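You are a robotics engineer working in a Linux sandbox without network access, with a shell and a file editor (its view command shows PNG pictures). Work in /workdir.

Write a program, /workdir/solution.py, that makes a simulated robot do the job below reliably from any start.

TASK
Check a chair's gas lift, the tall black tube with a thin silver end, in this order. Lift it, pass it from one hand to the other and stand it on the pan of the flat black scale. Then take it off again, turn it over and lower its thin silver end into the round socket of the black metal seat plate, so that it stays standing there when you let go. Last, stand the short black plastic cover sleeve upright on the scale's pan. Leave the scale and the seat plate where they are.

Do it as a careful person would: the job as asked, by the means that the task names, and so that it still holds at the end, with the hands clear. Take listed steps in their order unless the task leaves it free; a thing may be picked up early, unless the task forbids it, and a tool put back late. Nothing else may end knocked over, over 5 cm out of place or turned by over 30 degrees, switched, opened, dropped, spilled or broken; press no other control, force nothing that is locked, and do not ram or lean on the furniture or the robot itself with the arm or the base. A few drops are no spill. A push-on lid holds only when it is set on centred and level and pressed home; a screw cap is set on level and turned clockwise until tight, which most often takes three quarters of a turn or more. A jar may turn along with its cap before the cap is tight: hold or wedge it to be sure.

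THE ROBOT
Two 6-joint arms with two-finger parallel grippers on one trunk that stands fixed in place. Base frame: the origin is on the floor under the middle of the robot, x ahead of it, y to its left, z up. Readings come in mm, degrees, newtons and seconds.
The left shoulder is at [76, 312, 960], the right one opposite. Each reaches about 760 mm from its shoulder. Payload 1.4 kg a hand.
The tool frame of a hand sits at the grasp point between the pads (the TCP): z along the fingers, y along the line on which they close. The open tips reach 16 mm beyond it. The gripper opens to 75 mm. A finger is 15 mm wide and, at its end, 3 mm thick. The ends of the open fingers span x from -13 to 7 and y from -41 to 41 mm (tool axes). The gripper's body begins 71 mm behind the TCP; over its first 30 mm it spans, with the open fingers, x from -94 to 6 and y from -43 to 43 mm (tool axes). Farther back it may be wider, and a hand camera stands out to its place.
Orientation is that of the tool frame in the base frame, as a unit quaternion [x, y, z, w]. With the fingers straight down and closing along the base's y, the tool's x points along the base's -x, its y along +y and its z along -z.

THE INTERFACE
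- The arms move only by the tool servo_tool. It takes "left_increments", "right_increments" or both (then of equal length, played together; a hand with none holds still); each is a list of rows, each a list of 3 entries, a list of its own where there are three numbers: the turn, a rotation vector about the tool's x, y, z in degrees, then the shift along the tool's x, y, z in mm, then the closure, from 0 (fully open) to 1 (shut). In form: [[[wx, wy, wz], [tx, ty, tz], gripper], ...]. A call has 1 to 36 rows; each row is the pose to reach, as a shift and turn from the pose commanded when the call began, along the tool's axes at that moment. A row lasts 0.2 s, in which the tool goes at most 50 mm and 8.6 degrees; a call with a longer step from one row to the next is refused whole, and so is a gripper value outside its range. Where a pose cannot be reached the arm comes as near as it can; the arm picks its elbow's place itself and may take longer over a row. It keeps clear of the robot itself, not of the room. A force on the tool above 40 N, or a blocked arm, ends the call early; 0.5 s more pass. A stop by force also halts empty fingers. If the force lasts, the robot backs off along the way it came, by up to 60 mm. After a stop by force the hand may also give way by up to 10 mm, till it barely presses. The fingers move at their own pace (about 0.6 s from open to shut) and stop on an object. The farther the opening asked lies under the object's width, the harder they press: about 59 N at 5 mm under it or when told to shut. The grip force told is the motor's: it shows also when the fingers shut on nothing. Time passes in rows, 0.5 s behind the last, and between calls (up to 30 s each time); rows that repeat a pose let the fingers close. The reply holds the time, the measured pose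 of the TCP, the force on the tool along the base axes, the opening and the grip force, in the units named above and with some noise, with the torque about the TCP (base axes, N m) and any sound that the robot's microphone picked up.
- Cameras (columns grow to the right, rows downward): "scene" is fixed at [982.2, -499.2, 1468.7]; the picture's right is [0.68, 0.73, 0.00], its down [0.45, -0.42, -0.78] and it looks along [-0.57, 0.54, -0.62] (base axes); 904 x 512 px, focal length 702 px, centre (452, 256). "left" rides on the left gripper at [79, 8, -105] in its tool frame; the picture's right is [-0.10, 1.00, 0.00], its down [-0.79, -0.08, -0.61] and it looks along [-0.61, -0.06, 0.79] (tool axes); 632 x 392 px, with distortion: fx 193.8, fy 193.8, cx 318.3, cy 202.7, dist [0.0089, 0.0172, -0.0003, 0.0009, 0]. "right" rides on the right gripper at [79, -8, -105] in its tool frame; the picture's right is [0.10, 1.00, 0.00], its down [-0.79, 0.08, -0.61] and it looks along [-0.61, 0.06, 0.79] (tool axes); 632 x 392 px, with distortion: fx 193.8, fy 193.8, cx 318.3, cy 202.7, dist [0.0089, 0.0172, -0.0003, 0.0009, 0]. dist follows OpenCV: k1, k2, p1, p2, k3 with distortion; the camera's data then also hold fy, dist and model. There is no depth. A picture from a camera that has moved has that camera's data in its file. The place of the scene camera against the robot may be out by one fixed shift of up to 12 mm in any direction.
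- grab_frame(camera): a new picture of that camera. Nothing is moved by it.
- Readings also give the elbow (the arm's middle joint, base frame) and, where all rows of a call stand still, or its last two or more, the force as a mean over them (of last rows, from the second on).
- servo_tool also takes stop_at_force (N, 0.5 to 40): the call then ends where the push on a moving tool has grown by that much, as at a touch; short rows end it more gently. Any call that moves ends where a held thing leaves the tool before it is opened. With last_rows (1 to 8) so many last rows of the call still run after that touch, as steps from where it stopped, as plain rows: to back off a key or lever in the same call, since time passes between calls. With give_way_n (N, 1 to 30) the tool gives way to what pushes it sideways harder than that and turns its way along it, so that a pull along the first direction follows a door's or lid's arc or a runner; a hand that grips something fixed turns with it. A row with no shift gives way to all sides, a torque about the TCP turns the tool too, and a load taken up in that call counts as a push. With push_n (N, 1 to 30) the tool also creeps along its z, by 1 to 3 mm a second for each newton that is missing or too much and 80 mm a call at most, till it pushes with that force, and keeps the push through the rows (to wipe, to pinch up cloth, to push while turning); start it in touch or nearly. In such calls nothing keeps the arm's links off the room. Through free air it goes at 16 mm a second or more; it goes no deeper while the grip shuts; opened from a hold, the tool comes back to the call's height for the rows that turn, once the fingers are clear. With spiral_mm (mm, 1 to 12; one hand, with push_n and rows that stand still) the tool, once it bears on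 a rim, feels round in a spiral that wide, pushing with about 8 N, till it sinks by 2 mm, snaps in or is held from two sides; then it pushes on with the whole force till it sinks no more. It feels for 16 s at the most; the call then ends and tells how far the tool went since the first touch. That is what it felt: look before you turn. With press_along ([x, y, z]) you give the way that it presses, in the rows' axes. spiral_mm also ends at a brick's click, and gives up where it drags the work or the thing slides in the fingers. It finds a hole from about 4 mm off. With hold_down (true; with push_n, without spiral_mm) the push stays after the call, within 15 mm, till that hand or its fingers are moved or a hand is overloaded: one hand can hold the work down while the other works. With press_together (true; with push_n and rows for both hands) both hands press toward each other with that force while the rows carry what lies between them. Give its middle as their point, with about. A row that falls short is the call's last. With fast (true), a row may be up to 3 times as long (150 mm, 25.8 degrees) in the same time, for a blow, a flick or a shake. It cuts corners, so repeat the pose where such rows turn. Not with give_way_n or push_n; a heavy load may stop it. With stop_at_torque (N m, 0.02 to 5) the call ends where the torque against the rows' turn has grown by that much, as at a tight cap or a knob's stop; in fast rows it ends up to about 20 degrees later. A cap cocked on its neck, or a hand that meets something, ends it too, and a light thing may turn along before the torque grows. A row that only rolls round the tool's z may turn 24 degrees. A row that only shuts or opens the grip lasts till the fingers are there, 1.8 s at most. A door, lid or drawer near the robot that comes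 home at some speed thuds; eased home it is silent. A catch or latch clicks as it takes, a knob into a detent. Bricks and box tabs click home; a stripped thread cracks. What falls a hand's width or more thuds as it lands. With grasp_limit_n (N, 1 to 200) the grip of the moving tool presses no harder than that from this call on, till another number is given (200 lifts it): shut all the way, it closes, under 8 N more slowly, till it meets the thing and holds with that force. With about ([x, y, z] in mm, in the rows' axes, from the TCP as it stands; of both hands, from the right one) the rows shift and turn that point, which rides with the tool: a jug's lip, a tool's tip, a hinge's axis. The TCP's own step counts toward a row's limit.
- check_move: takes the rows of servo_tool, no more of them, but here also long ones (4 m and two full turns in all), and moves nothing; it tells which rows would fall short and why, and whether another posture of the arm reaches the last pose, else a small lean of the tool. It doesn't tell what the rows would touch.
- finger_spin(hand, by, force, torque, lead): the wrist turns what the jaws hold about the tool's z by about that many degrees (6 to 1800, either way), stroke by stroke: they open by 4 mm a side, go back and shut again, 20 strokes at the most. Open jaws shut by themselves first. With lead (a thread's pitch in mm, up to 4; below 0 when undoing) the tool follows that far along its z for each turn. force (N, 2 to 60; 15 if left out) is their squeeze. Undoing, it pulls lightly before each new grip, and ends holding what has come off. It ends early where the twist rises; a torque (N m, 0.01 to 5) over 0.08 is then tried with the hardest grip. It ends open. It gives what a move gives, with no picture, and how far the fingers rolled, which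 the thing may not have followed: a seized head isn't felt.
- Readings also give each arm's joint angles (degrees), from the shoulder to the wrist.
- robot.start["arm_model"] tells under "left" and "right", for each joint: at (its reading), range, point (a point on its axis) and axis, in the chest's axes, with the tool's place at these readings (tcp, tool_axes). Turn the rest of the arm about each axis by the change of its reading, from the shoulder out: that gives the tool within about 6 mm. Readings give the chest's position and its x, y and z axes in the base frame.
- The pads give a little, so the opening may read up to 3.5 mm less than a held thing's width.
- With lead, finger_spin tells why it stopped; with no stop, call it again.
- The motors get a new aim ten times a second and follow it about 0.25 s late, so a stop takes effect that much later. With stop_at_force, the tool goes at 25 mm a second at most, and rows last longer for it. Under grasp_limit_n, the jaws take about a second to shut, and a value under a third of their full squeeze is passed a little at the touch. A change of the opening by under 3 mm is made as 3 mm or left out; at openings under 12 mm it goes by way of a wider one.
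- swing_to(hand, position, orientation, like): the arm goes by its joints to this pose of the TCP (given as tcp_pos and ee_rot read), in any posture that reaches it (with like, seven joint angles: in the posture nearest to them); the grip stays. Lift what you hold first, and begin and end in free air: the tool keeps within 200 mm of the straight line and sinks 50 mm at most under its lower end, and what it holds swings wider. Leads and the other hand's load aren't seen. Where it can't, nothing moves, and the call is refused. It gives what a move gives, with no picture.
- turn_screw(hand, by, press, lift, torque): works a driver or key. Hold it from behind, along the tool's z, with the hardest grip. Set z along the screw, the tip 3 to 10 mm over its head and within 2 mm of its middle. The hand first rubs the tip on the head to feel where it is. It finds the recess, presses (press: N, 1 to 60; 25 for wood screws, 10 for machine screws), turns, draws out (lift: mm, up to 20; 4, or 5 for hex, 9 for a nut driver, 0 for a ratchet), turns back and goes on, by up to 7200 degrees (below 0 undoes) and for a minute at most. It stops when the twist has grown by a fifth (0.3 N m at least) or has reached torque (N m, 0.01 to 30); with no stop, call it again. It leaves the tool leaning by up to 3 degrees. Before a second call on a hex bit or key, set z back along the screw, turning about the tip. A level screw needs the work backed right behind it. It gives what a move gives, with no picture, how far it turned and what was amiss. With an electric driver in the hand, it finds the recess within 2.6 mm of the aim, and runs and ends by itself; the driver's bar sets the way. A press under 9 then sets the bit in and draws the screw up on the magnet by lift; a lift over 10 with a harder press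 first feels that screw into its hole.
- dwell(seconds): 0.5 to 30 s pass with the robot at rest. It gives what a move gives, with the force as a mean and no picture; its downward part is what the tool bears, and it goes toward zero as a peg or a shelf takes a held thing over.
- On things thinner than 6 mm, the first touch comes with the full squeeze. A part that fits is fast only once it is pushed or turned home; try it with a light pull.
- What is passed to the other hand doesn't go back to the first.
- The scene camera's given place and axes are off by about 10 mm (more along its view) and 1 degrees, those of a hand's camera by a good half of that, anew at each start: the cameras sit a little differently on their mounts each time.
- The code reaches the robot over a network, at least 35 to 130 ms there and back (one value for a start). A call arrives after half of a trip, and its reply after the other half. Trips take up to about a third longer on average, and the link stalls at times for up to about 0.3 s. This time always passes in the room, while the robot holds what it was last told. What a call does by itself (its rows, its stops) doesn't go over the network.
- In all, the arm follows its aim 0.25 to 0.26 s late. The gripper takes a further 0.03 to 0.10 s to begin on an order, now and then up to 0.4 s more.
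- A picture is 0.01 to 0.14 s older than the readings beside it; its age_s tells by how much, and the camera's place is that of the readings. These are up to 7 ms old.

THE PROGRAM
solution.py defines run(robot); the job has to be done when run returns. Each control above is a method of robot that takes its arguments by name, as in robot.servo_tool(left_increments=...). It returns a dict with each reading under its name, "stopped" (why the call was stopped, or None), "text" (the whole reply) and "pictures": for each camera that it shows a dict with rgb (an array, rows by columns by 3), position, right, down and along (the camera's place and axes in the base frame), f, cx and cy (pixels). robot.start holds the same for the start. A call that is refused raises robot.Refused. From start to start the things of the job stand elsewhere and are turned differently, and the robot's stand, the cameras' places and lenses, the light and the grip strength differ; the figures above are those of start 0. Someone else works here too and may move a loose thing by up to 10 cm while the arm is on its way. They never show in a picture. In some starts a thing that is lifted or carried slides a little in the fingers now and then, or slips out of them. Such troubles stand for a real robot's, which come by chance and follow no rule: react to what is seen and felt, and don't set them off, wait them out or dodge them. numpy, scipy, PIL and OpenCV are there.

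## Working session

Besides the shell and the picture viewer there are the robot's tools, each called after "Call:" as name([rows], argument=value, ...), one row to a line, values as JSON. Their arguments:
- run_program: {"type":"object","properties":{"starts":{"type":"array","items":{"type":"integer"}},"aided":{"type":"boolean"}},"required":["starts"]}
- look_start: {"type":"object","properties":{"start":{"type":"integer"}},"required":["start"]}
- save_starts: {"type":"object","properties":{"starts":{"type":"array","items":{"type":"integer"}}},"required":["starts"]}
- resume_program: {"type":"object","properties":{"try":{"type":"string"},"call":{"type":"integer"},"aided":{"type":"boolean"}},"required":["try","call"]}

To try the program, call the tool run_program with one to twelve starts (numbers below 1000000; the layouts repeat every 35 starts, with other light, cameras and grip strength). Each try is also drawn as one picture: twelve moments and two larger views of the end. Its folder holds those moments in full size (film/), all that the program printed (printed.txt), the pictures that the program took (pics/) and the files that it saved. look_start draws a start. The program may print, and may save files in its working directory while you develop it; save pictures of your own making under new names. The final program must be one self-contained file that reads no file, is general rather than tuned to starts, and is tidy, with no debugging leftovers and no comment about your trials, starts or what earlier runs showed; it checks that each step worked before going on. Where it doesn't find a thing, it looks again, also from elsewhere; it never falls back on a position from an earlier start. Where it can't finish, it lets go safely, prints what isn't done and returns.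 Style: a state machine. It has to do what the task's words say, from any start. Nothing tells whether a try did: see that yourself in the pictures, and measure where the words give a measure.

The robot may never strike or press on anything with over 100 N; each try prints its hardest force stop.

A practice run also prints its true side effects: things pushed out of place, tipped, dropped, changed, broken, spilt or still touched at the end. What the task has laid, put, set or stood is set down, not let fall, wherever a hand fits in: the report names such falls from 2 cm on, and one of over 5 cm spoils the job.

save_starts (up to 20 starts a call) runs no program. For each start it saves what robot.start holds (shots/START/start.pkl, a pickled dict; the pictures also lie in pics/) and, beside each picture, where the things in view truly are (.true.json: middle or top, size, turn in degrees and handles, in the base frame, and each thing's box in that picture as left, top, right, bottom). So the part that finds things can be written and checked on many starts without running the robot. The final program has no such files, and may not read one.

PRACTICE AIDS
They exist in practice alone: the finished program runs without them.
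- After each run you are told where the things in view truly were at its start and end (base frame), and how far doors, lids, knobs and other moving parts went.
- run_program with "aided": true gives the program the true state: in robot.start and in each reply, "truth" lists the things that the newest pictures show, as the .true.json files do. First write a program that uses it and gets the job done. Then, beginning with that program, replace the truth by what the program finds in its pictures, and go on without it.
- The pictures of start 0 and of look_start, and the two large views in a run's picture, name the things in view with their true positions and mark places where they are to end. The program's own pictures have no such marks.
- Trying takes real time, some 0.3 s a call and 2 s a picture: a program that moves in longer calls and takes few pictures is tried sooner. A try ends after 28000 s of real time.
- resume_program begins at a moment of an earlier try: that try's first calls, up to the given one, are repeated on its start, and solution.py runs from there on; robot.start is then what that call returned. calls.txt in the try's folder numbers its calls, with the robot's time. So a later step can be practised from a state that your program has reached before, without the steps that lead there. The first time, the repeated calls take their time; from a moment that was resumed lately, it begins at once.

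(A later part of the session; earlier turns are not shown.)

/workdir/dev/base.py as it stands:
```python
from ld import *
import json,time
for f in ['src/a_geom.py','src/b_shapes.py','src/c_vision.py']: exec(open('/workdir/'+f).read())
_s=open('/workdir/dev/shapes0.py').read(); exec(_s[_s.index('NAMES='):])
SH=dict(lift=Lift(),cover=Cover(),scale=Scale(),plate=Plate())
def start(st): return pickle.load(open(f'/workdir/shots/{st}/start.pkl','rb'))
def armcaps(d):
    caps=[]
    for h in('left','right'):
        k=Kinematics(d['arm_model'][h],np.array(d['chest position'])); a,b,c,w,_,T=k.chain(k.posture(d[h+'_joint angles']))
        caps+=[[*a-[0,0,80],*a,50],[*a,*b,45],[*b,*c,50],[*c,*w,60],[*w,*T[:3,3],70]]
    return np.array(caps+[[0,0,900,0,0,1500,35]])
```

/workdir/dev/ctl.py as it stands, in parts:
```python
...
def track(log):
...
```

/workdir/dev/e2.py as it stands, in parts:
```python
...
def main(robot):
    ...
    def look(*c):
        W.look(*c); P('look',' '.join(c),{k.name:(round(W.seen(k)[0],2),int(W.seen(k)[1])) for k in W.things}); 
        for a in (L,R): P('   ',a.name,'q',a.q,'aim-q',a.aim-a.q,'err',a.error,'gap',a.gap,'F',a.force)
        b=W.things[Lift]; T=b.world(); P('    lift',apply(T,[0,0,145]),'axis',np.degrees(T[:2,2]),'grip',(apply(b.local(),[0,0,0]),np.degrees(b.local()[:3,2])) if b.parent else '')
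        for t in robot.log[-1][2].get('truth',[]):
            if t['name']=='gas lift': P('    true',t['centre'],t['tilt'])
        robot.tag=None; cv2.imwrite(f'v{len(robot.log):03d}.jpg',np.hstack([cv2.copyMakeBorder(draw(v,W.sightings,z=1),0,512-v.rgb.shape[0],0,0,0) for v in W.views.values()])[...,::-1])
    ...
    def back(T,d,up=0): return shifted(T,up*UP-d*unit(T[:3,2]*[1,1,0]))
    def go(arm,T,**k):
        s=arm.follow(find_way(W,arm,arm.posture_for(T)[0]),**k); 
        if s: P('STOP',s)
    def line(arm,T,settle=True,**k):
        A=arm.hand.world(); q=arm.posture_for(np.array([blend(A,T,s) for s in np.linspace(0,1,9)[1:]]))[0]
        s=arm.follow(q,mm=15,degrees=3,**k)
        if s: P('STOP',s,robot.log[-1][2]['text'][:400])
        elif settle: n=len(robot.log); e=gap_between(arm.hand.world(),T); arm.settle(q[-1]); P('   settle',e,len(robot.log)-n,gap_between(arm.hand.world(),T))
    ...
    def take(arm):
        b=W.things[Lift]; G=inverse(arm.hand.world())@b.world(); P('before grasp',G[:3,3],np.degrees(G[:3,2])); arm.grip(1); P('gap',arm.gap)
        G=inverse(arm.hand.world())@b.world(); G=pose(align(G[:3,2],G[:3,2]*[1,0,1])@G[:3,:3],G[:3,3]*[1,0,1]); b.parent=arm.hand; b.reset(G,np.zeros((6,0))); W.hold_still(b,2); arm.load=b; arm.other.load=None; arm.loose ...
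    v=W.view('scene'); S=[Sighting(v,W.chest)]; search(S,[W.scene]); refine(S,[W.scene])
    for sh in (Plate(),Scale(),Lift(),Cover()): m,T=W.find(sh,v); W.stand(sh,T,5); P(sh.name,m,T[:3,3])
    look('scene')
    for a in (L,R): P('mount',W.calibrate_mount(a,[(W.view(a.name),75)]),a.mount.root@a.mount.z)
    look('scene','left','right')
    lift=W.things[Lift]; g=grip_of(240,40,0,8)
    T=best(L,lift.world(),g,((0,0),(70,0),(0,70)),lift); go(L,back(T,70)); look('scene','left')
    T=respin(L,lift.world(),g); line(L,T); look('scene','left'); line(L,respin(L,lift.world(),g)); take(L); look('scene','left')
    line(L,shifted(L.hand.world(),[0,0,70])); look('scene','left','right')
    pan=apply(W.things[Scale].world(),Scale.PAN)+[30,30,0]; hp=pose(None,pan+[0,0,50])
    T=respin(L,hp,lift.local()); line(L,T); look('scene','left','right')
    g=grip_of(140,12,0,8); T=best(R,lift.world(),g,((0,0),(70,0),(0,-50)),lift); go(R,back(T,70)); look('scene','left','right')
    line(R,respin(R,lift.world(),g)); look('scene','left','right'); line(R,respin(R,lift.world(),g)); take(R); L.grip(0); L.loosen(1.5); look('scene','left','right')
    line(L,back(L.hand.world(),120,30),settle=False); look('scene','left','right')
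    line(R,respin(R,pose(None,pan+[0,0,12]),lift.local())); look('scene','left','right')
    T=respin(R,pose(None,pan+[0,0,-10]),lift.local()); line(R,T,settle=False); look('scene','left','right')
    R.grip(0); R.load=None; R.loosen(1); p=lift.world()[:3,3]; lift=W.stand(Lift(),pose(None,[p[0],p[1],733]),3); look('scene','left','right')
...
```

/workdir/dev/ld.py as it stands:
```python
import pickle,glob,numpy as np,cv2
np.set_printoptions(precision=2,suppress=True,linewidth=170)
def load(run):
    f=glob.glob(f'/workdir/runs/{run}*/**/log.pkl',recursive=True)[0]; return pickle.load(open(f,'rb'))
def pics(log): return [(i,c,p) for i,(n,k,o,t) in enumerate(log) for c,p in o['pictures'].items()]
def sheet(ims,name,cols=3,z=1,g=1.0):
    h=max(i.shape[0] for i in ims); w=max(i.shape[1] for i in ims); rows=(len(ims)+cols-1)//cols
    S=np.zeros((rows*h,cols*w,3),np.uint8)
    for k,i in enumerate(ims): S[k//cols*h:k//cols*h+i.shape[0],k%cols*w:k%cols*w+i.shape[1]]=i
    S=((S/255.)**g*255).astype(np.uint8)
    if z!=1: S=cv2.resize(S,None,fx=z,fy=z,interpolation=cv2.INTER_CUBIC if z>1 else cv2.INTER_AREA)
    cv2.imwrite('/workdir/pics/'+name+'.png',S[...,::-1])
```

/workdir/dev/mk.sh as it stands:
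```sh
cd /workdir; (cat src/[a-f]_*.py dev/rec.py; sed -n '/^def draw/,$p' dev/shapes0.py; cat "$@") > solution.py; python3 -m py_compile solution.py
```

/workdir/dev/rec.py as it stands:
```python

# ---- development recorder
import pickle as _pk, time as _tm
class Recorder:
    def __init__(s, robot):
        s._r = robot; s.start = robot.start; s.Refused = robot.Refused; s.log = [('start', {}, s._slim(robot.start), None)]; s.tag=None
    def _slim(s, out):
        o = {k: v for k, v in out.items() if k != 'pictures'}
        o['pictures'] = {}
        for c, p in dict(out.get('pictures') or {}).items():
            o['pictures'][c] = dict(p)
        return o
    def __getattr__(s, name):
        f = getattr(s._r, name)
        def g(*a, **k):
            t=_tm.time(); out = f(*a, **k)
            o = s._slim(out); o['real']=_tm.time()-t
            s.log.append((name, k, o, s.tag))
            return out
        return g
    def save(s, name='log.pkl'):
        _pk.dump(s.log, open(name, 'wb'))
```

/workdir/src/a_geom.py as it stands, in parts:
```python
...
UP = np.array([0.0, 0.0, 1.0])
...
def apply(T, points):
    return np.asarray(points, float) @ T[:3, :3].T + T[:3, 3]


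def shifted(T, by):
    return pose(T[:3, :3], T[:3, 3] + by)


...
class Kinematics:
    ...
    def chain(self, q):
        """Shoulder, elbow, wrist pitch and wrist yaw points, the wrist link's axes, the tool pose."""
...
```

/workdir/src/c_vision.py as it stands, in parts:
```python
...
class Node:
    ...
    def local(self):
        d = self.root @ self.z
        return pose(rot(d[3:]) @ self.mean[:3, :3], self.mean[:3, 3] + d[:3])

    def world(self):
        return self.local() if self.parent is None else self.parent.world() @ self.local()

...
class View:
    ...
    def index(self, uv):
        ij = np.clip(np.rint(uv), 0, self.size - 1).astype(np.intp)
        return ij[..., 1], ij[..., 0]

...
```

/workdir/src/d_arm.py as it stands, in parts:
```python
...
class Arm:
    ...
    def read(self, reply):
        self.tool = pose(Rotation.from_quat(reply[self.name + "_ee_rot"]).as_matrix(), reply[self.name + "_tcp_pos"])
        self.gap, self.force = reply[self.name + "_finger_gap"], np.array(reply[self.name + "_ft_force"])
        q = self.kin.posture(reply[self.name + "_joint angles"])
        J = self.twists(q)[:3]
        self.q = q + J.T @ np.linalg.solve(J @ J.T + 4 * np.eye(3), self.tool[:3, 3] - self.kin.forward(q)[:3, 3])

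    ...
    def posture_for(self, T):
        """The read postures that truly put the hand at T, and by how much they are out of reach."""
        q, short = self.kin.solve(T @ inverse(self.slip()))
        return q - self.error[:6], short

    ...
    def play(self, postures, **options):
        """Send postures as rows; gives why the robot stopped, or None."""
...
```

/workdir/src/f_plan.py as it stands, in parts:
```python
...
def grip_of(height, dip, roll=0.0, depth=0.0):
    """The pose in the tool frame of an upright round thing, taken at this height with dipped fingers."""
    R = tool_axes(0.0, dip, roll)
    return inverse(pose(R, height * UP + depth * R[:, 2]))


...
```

View /workdir/pics/a.png

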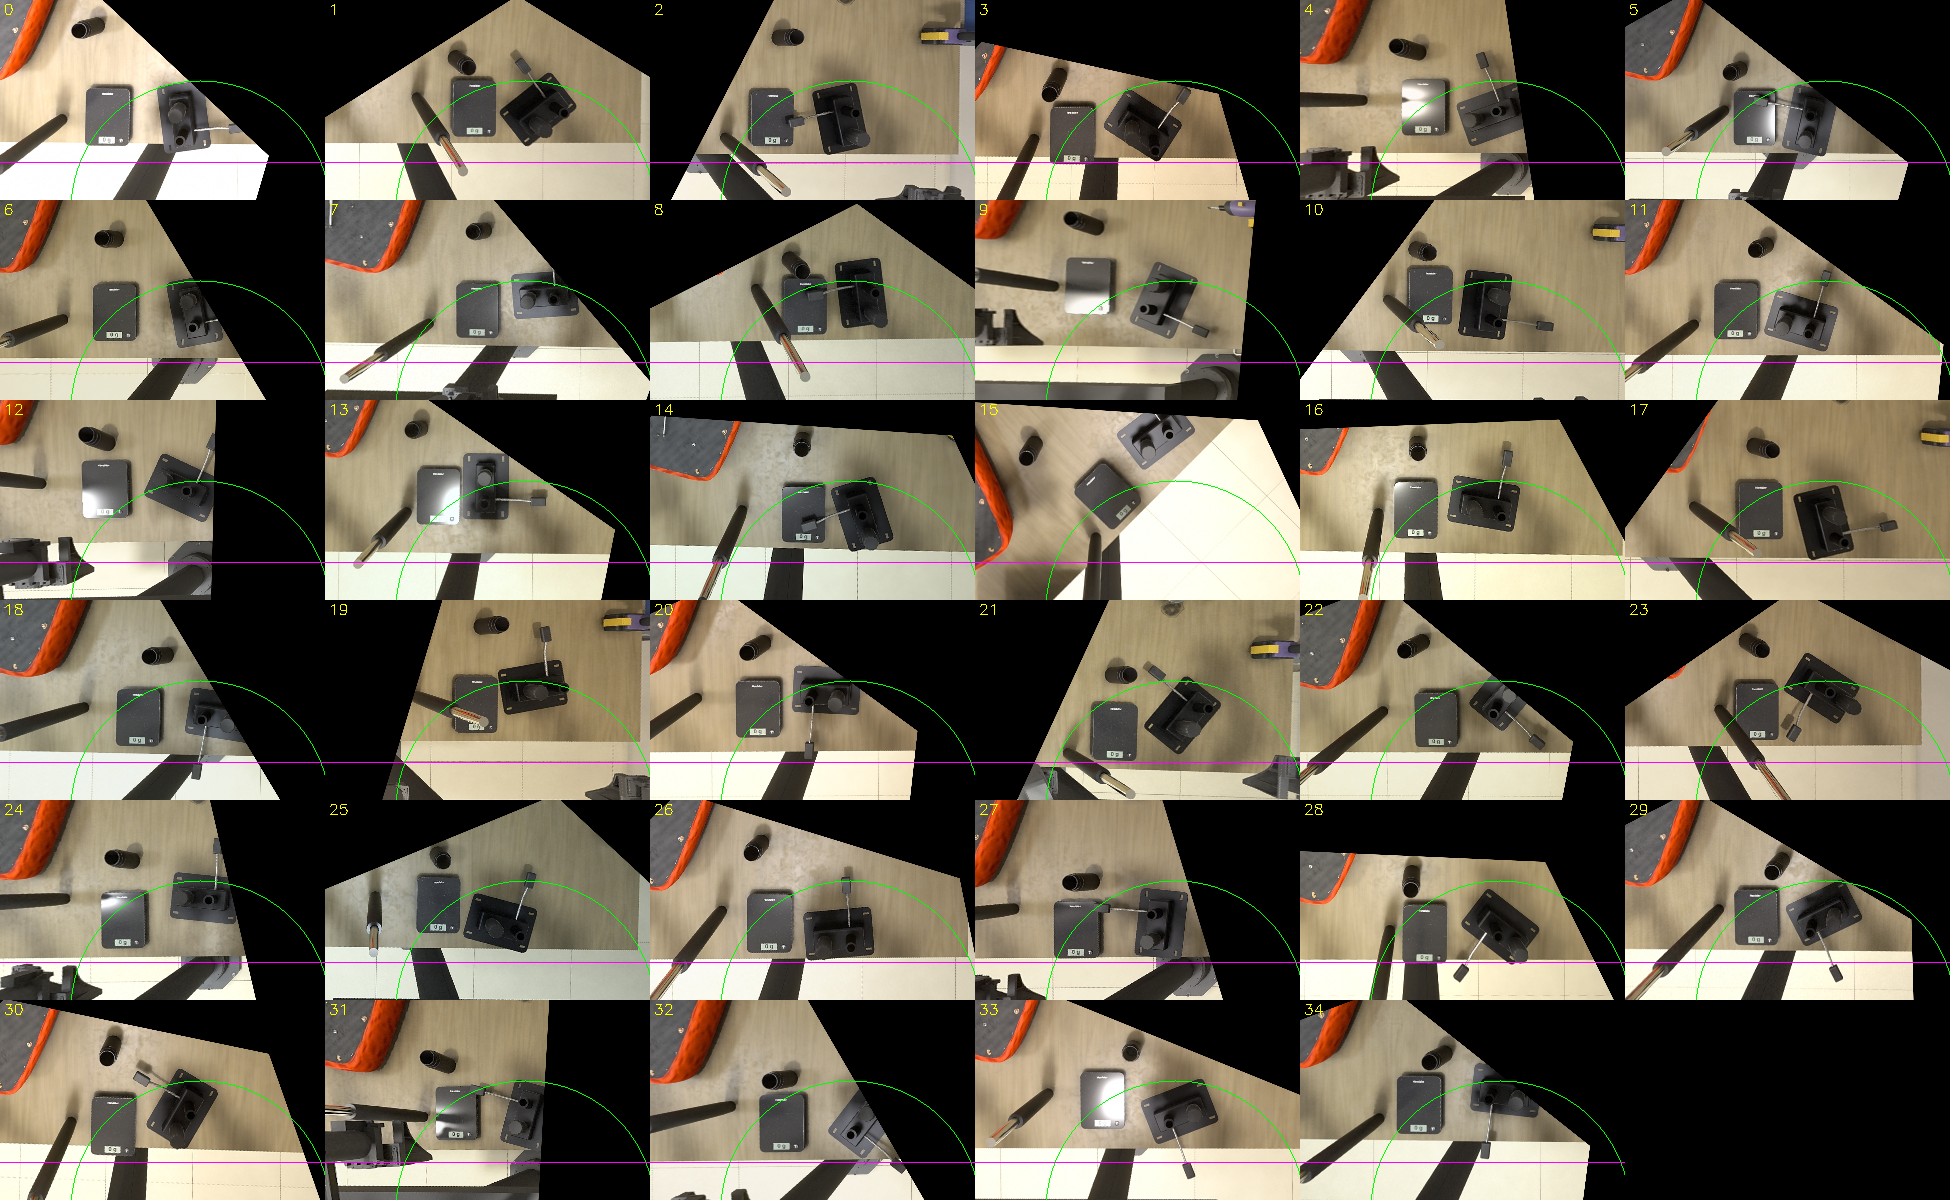

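```bash
cd /workdir; python3 - <<'EOF'
s=open('dev/e2.py').read()
s=s[:s.index("    line(L,shifted(L.hand.world(),[0,0,70]))")]
s=s.replace("    lift=W.things[Lift]; g=grip_of(240,40,0,8)","""    def probe(arm):
        base=arm.aim.copy(); sg=np.array([1,-1,1,-1,1,1.])
        for d in np.r_[np.arange(.2,1.7,.2),np.arange(1.4,-1.7,-.2),np.arange(-1.4,.1,.2)]: robot.tag='ramp'; arm.play(np.array([base+d*sg]*2))
        for k,(n,rep) in enumerate(((12,1),(12,1),(8,2),(8,2),(16,2),(16,2))):
            c=base+(k%2)*.4*sg; A=np.array([.5,1.4,1,.9,.9,.9])*(1.5 if rep==1 else 1)
            robot.tag='dither'; arm.play(np.repeat(np.r_[[c+A*sg*(1-i/n*.75)*(-1)**i for i in range(n)],[c]],rep,0))
        robot.tag=None
    def sag(arm,q):
        sh,el,pi,ce,link,T=arm.kin.chain(q); ax=np.array([UP,link[:,1],link[:,1],link[:,1],link[:,2],T[:3,2]]); pt=np.array([arm.kin.foot,sh,el,pi,ce,ce])
        com=apply(T@arm.load.local(),[0,0,118]); return np.degrees(np.cross(ax,com-pt)[:,2]*9.32e-3/[80,80,80,10,10,10])
    lift=W.things[Lift]; g=grip_of(240,40,0,8)""").replace("go(L,back(T,70));","go(L,back(T,70)); probe(L);")
s+="""    q0=L.q; L.play(np.linspace(L.aim,q0+sag(L,q0),8)); look('scene','left')
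    q1=L.posture_for(shifted(L.hand.world(),[0,0,100]))[0]; L.play(np.array([q+sag(L,q) for q in np.linspace(q0,q1,10)])); look('scene','left'); probe(L)
    rng=np.random.default_rng(0)
    for k in range(14):
        q=q1+rng.uniform(-1,1,6)*[6,4,4,20,25,25]-[0,0,8,0,0,0]; robot.tag=('sag',sag(L,q)); L.play(np.linspace(L.aim,q+sag(L,q),14))
    robot.tag=None; look('scene','left')
"""
open('dev/e3.py','w').write(s)
EOF
sh dev/mk.sh dev/e3.py
```

```text
(no output)
```

Call:
run_program(starts=[11], aided=true)

```text
start 11: the program ran to its end; ended at 192 s after 120 calls; force stops 0; side effects: none; picture: runs/006_start11/film.png
truly, at the start (base frame, mm): gas lift middle [411.0, 218.0, 860.0], turned -108.0 degrees; parts scale pan top [493.0, 40.0, 733.0], turned -90.0 degrees; gas lift socket top [415.0, -256.0, 746.0], turned -16.0 degrees; gas lift cover middle [730.0, -67.0, 746.0], turned 85.0 degrees; tilt tension knob middle [443.0, -163.0, 764.0], turned to 0.0 degrees (shut 0.0, open 720.0); seat plate middle [428.0, -213.0, 746.0], turned -16.0 degrees; parts scale tare button middle [389.0, -15.0, 734.0], slid to -0.0 (shut 0.0, open 2.0); parts scale middle [475.0, 40.0, 724.0], turned -90.0 degrees; height lever middle [589.0, -307.0, 746.0], turned to -0.0 degrees (shut 0.0, open 6.0)
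truly, at the end (base frame, mm): gas lift middle [439.0, 227.0, 860.0], turned -90.0 degrees; parts scale pan top [493.0, 40.0, 733.0], turned -90.0 degrees; gas lift socket top [415.0, -256.0, 746.0], turned -16.0 degrees; gas lift cover middle [730.0, -67.0, 746.0], turned 85.0 degrees; tilt tension knob middle [443.0, -163.0, 764.0], turned to 0.0 degrees (shut 0.0, open 720.0); seat plate middle [428.0, -213.0, 746.0], turned -16.0 degrees; parts scale tare button middle [389.0, -15.0, 734.0], slid to -0.0 (shut 0.0, open 2.0); parts scale middle [475.0, 40.0, 724.0], turned -90.0 degrees; height lever middle [589.0, -307.0, 746.0], turned to -0.0 degrees (shut 0.0, open 6.0)
truly, parts that move: tilt tension knob turns from 0 (shut) to 720 (open) degrees: 0 at the start, 0 to 0 on the way, 0 at the end; parts scale tare button slides from 0 (shut) to 2 (open) mm: -0 at the start, -0 to -0 on the way, -0 at the end; height lever turns from 0 (shut) to 6 (open) degrees: -0 at the start, -0 to -0 on the way, -0 at the end
), 197), 'gas lift': (np.float64(0.79), 156), 'cover sleeve': (np.float64(0.97), 142)}
    left q [  0.    9.8  17.7  45.4 -46.   68.2] aim-q [ 0.2  0.2 -0.2 -0.6 -0.1 -0.2] err [ 0.9 -1.1  0.8 -0.3 -1.3 -1.8  0.1  0.1  0.8  0.1 -0.1 -0.1] gap 26.5 F [-1.9 -1.1 -0.4]
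    right q [28.2 10.7  0.8 78.4  0.4 28.1] aim-q [ 0. -0. -0. -0. -0. -0.] err [-0.2 -0.3  0.6 -0.5 -0.2  0.4  0.3 -0.2  0.3 -0.1 -0.1  0. ] gap 75.0 F [0.4 0.4 0.5]
    lift [414.  214.8 861.6] axis [ 0.6 -0.7] grip [[183.   -0.9 145.7]
 [-44.3   0.2 -36.3]]
    true [412.0, 218.0, 860.0] 0
look scene left {'seat plate': (np.float64(0.92), 411), 'scale': (np.float64(0.95), 197), 'gas lift': (np.float64(0.78), 153), 'cover sleeve': (np.float64(0.97), 143)}
    left q [  0.    9.7  17.7  45.4 -46.2  68.4] aim-q [ 0.  -2.1 -1.9 -2.5 -4.  -0.1] err [ 0.9 -1.   0.8 -0.1 -1.1 -1.8  0.1  0.1  0.8  0.2 -0.1 -0.1] gap 26.5 F [-0.4  0.1 -8. ]
    right q [28.2 10.7  0.8 78.4  0.4 28.1] aim-q [ 0. -0. -0. -0. -0. -0.] err [-0.2 -0.3  0.6 -0.5 -0.2  0.4  0.3 -0.2  0.3 -0.1 -0.1  0. ] gap 75.0 F [0.7 0.5 0.2]
    lift [413.9 214.6 861.7] axis [ 0.6 -0.8] grip [[183.1  -0.9 145.7]
 [-44.3   0.2 -36.3]]
    true [412.0, 218.0, 860.0] 0
look scene left {'seat plate': (np.float64(0.93), 413), 'scale': (np.float64(0.96), 182), 'gas lift': (np.float64(0.8), 163), 'cover sleeve': (np.float64(0.98), 147)}
    left q [ -0.1   9.5  -3.6  67.3 -46.1  68.4] aim-q [ 0.1 -2.9 -2.7 -1.9 -4.3  0.2] err [ 0.9 -0.9  0.9 -0.5 -1.1 -2.   0.1  0.1  0.9  0.1 -0.1 -0.1] gap 26.5 F [  0.5   0.3 -13.4]
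    right q [28.2 10.7  0.8 78.4  0.4 28.1] aim-q [ 0. -0. -0.  0. -0. -0.] err [-0.2 -0.3  0.6 -0.5 -0.2  0.4  0.3 -0.2  0.3 -0.1 -0.1  0. ] gap 75.0 F [ 0.7  0.  -0.5]
    lift [415.2 215.1 954.4] axis [ 1.2 -0.9] grip [[184.1  -0.4 144.2]
 [-44.4   0.2 -36.2]]
    true [413.0, 218.0, 953.0] 1
look scene left {'seat plate': (np.float64(0.88), 497), 'scale': (np.float64(0.89), 279), 'gas lift': (np.float64(0.04), 8), 'cover sleeve': (np.float64(0.99), 83)}
    left q [  5.2   6.3 -12.9  61.3 -47.4  84.8] aim-q [ 0.2 -0.4  0.2  0.4 -0.7  0.2] err [ 0.8 -1.1  0.9 -0.6 -1.7 -1.9 -0.   0.3  0.8 -0.   0.  -0.1] gap 0.0 F [ 3.4 -0.5  2.7]
    right q [28.2 10.7  0.8 78.4  0.4 28.1] aim-q [ 0. -0. -0.  0. -0. -0.] err [-0.2 -0.3  0.6 -0.5 -0.2  0.4  0.3 -0.2  0.3 -0.1 -0.1  0. ] gap 75.0 F [-0.3 -0.2  0.4]
    lift [ 515.7  255.9 1056.5] axis [-28.6  -4.3] grip [[183.6  -0.5 145.3]
 [-44.3   0.2 -36.4]]
    true [439.0, 227.0, 860.0] 0
```

```bash
cd /workdir/dev; python3 - <<'EOF'
from ctl import *
np.set_printoptions(linewidth=220,formatter={'float':lambda x:f'{x:5.2f}'})
log=load('006'); K,out=track(log); h='left'; last=None
for r in out:
    a=r[h]; tag=log[r['i']][3]
    if tag!=last and tag in('ramp',): c0=prev['qc']; print('--')
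    if tag in('ramp','dither'):
        if tag=='dither' or r['i']%2: print(r['i'],tag[:2],'c',a['qc']-c0,'q',a['q']-c0,'p',a['T'][:3,3],int(a['gap']))
    elif isinstance(tag,tuple): print(r['i'],r['o']['t'],'sag',tag[1],'res',a['qc']-a['q']-tag[1],'dir',np.sign(a['q']-prev['q']).astype(int),a['gap'],r['o']['stopped'])
    last=tag if isinstance(tag,str) else None; prev=a
for i,(n,k,o,t) in enumerate(log):
    if o.get('stopped'): print(i,o['text'][:300])
EOF
```

```text
--
9 ra c [ 0.20 -0.20  0.20 -0.20  0.20  0.20] q [ 0.24  0.23 -0.04  0.01  0.59  0.01] p [381.20 273.80 945.40] 75
11 ra c [ 0.60 -0.60  0.60 -0.60  0.60  0.60] q [ 0.44 -0.07  0.26 -0.29  0.59  0.61] p [381.50 275.10 945.70] 75
13 ra c [ 1.00 -1.00  1.00 -1.00  1.00  1.00] q [ 0.84 -0.87  1.16 -1.09  0.69  0.81] p [380.40 277.00 945.80] 75
15 ra c [ 1.40 -1.40  1.40 -1.40  1.40  1.40] q [ 1.14 -1.17  1.26 -1.29  1.19  1.31] p [381.60 280.50 946.10] 75
17 ra c [ 1.40 -1.40  1.40 -1.40  1.40  1.40] q [ 1.34 -1.17  1.26 -1.29  1.19  1.51] p [381.50 281.30 946.00] 75
19 ra c [ 1.00 -1.00  1.00 -1.00  1.00  1.00] q [ 1.14 -1.17  1.26 -1.29  1.09  1.31] p [381.50 280.00 945.90] 75
21 ra c [ 0.60 -0.60  0.60 -0.60  0.60  0.60] q [ 0.94 -0.97  1.06 -0.69  0.89  0.91] p [379.70 277.90 946.10] 75
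23 ra c [ 0.20 -0.20  0.20 -0.20  0.20  0.20] q [ 0.34 -0.37  0.36  0.21  0.59  0.51] p [379.20 273.90 946.70] 75
25 ra c [-0.20  0.20 -0.20  0.20 -0.20 -0.20] q [ 0.04 -0.37  0.36  0.11  0.29  0.11] p [379.50 271.40 947.30] 75
27 ra c [-0.60  0.60 -0.60  0.60 -0.60 -0.60] q [-0.46  0.23 -0.14  0.41  0.09 -0.39] p [379.40 267.80 946.10] 75
29 ra c [-1.00  1.00 -1.00  1.00 -1.00 -1.00] q [-0.86  0.33 -0.24  0.51 -0.41 -0.69] p [379.10 264.80 947.00] 75
31 ra c [-1.40  1.40 -1.40  1.40 -1.40 -1.40] q [-1.06  0.73 -0.54  1.01 -1.01 -1.09] p [378.80 262.00 947.80] 75
33 ra c [-1.40  1.40 -1.40  1.40 -1.40 -1.40] q [-1.26  1.23 -1.04  1.31 -1.11 -1.19] p [379.80 260.40 947.30] 75
35 ra c [-1.00  1.00 -1.00  1.00 -1.00 -1.00] q [-1.06  1.23 -1.04  1.01 -1.11 -1.09] p [380.40 261.60 947.40] 75
37 ra c [-0.60  0.60 -0.60  0.60 -0.60 -0.60] q [-0.76  0.63 -0.24  0.11 -1.01 -0.79] p [380.60 263.60 947.00] 75
39 ra c [-0.20  0.20 -0.20  0.20 -0.20 -0.20] q [-0.36  0.53 -0.24  0.21 -0.81 -0.19] p [381.10 266.60 946.80] 75
41 di c [-0.00  0.00 -0.00 -0.00  0.00 -0.00] q [-0.06  0.03  0.16 -0.09 -0.01  0.01] p [380.60 270.50 947.00] 75
42 di c [ 0.40 -0.40  0.40 -0.40  0.40  0.40] q [ 0.44 -0.47  0.66 -0.59  0.59  0.21] p [380.60 274.40 946.30] 75
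43 di c [ 0.00  0.00 -0.00 -0.00 -0.00  0.00] q [ 0.04 -0.07  0.06  0.21 -0.11 -0.09] p [380.10 270.70 947.30] 75
44 di c [ 0.40 -0.40  0.40 -0.40  0.40  0.40] q [ 0.44 -0.47  0.56 -0.29  0.39  0.31] p [379.90 274.00 946.50] 75
45 di c [ 0.00  0.00 -0.00 -0.00 -0.00  0.00] q [ 0.04 -0.07  0.16  0.31  0.09  0.21] p [379.40 270.90 946.50] 75
46 di c [ 0.40 -0.40  0.40 -0.40  0.40  0.40] q [ 0.34 -0.57  0.66 -0.29  0.49  0.61] p [379.40 273.50 946.40] 75
--
67 ra c [ 0.20 -0.20  0.20 -0.20  0.20  0.20] q [ 0.04  2.71  2.65  2.16  4.36  0.37] p [420.70 208.80 1041.10] 26
69 ra c [ 0.60 -0.60  0.60 -0.60  0.60  0.60] q [ 0.34  2.31  2.75  1.96  4.56  0.57] p [421.70 211.70 1043.40] 26
71 ra c [ 1.00 -1.00  1.00 -1.00  1.00  1.00] q [ 0.84  2.01  2.85  1.86  4.76  0.97] p [422.40 215.40 1044.10] 26
73 ra c [ 1.40 -1.40  1.40 -1.40  1.40  1.40] q [ 1.14  1.51  3.35  1.36  4.96  1.07] p [422.20 217.70 1044.90] 26
75 ra c [ 1.40 -1.40  1.40 -1.40  1.40  1.40] q [ 1.34  1.11  3.75  1.16  5.06  1.07] p [421.40 219.50 1045.40] 26
77 ra c [ 1.00 -1.00  1.00 -1.00  1.00  1.00] q [ 1.14  1.11  3.75  1.56  5.06  1.07] p [419.90 218.00 1045.00] 26
79 ra c [ 0.60 -0.60  0.60 -0.60  0.60  0.60] q [ 0.74  1.11  3.45  1.86  4.96  0.37] p [418.70 215.50 1045.80] 26
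81 ra c [ 0.20 -0.20  0.20 -0.20  0.20  0.20] q [ 0.24  1.21  3.05  2.16  4.96  0.07] p [417.60 212.00 1047.40] 26
83 ra c [-0.20  0.20 -0.20  0.20 -0.20 -0.20] q [ 0.04  1.61  2.65  2.56  4.76 -0.03] p [417.40 209.80 1047.20] 26
85 ra c [-0.60  0.60 -0.60  0.60 -0.60 -0.60] q [-0.36  2.11  2.35  2.66  4.26 -0.33] p [417.90 206.70 1046.30] 26
87 ra c [-1.00  1.00 -1.00  1.00 -1.00 -1.00] q [-0.76  2.61  1.65  3.36  4.16 -0.53] p [417.40 203.60 1047.10] 26
89 ra c [-1.40  1.40 -1.40  1.40 -1.40 -1.40] q [-1.26  3.11  1.15  3.66  3.76 -0.83] p [417.10 199.30 1046.70] 26
91 ra c [-1.40  1.40 -1.40  1.40 -1.40 -1.40] q [-1.46  3.11  1.05  3.46  3.76 -1.33] p [417.40 198.10 1047.00] 26
93 ra c [-1.00  1.00 -1.00  1.00 -1.00 -1.00] q [-1.26  3.11  1.05  3.36  3.76 -1.03] p [418.40 199.70 1047.20] 26
95 ra c [-0.60  0.60 -0.60  0.60 -0.60 -0.60] q [-0.86  3.11  1.15  3.16  3.86 -0.63] p [419.80 202.40 1047.00] 26
97 ra c [-0.20  0.20 -0.20  0.20 -0.20 -0.20] q [-0.46  3.01  1.45  2.76  3.86 -0.13] p [421.10 205.10 1046.10] 26
99 di c [-0.00  0.00 -0.00 -0.00  0.00 -0.00] q [-0.06  2.01  2.45  2.46  4.46 -0.23] p [418.70 208.80 1046.40] 26
100 di c [ 0.40 -0.40  0.40 -0.40  0.40  0.40] q [ 0.24  1.91  2.55  2.06  4.86  0.17] p [420.70 211.90 1045.90] 26
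101 di c [-0.00  0.00 -0.00 -0.00  0.00 -0.00] q [-0.16  2.01  2.45  2.46  4.46 -0.03] p [418.70 208.40 1046.30] 26
102 di c [ 0.40 -0.40  0.40 -0.40  0.40  0.40] q [ 0.44  1.51  3.15  1.96  4.76  0.07] p [419.10 212.60 1045.30] 26
103 di c [-0.00  0.00 -0.00 -0.00  0.00 -0.00] q [-0.06  2.11  2.45  2.56  4.46 -0.03] p [418.30 208.40 1045.60] 26
104 di c [ 0.40 -0.40  0.40 -0.40  0.40  0.40] q [ 0.34  1.61  2.95  2.16  4.86  0.37] p [419.10 212.20 1045.50] 26
105 149.4 sag [ 0.00 -3.54 -3.32 -14.13 -0.07  5.56] res [ 0.20 -0.55 -0.98  0.78 -0.40 -0.07] dir [ 1 -1 -1 -1  1  1] 26.5 None
106 152.9 sag [-0.00 -1.51 -1.18  3.53 -2.03 -2.16] res [ 0.14  0.51 -0.83 -0.28 -0.90 -0.07] dir [-1  1  1  1  1 -1] 26.5 None
107 156.2 sag [ 0.00 -2.99 -2.83 -9.94  0.12  3.56] res [ 0.44 -0.15 -0.95  1.14 -0.90 -0.94] dir [ 1 -1  1 -1  1  1] 26.5 None
108 159.6 sag [-0.00 -3.27 -3.01 -11.56 -1.49  4.20] res [ 0.07  1.67 -2.07  1.19 -0.95 -0.66] dir [-1  1 -1 -1 -1  1] 26.5 None
109 162.9 sag [-0.00 -1.78 -1.53  0.81 -1.90 -0.69] res [ 0.34  0.94 -0.89  0.75 -0.71  0.11] dir [ 1  1  1  1  1 -1] 26.5 None
110 166.3 sag [-0.00 -2.12 -1.88 -2.45 -4.19 -0.33] res [ 0.42  0.99 -2.11  1.47 -1.61 -0.61] dir [ 1  0 -1 -1 -1 -1] 26.5 None
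111 169.7 sag [-0.00 -2.50 -2.14 -3.85 -3.55  0.31] res [ 0.09  1.08 -0.19  0.22 -0.41 -0.52] dir [-1  1  1 -1  1  1] 26.5 None
112 173.0 sag [-0.00 -2.00 -1.77 -1.46 -7.20 -0.20] res [ 0.39  0.37 -1.94  1.99 -0.53 -0.18] dir [ 1 -1 -1  1 -1  1] 26.5 None
113 176.4 sag [-0.00 -2.58 -2.23 -4.66 -0.95  0.71] res [ 0.18  1.33 -0.88  0.89 -0.37 -0.68] dir [-1  1  1 -1  1 -1] 26.5 None
114 178.3 sag [-0.00 -1.69 -1.50  0.60 -7.88 -2.68] res [-0.01  1.60  1.70 -0.87  7.85  2.55] dir [ 1 -1 -1  1 -1 -1] 0.0 stopped in row 5 (left hand): the held thing left the tool; the commanded pose is now the measured one
115 181.6 sag [-0.00 -2.55 -2.35 -6.41 -5.77  2.11] res [ 0.20  2.31  2.13  6.74  5.14 -1.32] dir [ 1 -1 -1  1 -1  1] 0.0 None
116 185.2 sag [-0.00 -3.43 -3.05 -11.40 -1.91  4.54] res [-0.05  3.82  3.24 10.98  1.99 -4.27] dir [-1  1  1 -1  1  1] 0.0 None
117 188.6 sag [-0.00 -3.02 -2.64 -7.99 -2.33  3.27] res [ 0.23  3.21  3.02  8.16  2.21 -3.08] dir [ 1  1  1  1 -1  1] 0.0 None
118 191.9 sag [-0.00 -2.68 -2.42 -6.37 -3.41  2.31] res [ 0.24  2.14  2.92  6.43  2.66 -2.26] dir [ 1 -1  1  1 -1 -1] 0.0 None
114 t: 178.3
left_tcp_pos: [448.7, 187.6, 1101.0]
left_ee_rot: [0.477, 0.768, -0.197, 0.379]
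left_ft_force: [0.6, 0.7, -0.4]
left_wrist_torque: [0.02, -0.01, 0.0]
left_finger_gap: 0.0
left_gripper_force: 40.8
left_joint angles: [4.7, 7.4, 0.0, 78.0, 59.6, 51.0, -46.3]
left_elbow: [113.9, 295.1, 1222.0]
```

```bash
cd /workdir; ls runs/006_start11 runs/006_start11/film; grep -n "" runs/006_start11/calls.txt | sed -n '112,116p' | cut -c1-200; grep -i -E "fall|drop|slip" runs/006_start11/*.txt | head; cd dev; python3 - <<'EOF'
from ld import *
import glob
fs=sorted(glob.glob('/workdir/runs/006_start11/film/*'))
sheet([cv2.imread(f)[...,::-1] for f in fs[6:12]],'a',cols=3,z=.7,g=.8)
EOF
```

```text
runs/006_start11:
calls.txt
film
film.png
log.pkl
pics
printed.txt
solution.py
v003.jpg
v008.jpg
v049.jpg
v056.jpg
v061.jpg
v064.jpg
v067.jpg
v121.jpg

runs/006_start11/film:
00_0s.png
01_4s.png
02_21s.png
03_38s.png
04_61s.png
05_74s.png
06_85s.png
07_102s.png
08_120s.png
09_146s.png
10_176s.png
11_192s.png
112:112 173.0 s servo_tool
113:113 176.4 s servo_tool
114:114 178.3 s servo_tool
115:115 181.6 s servo_tool
116:116 185.2 s servo_tool
```

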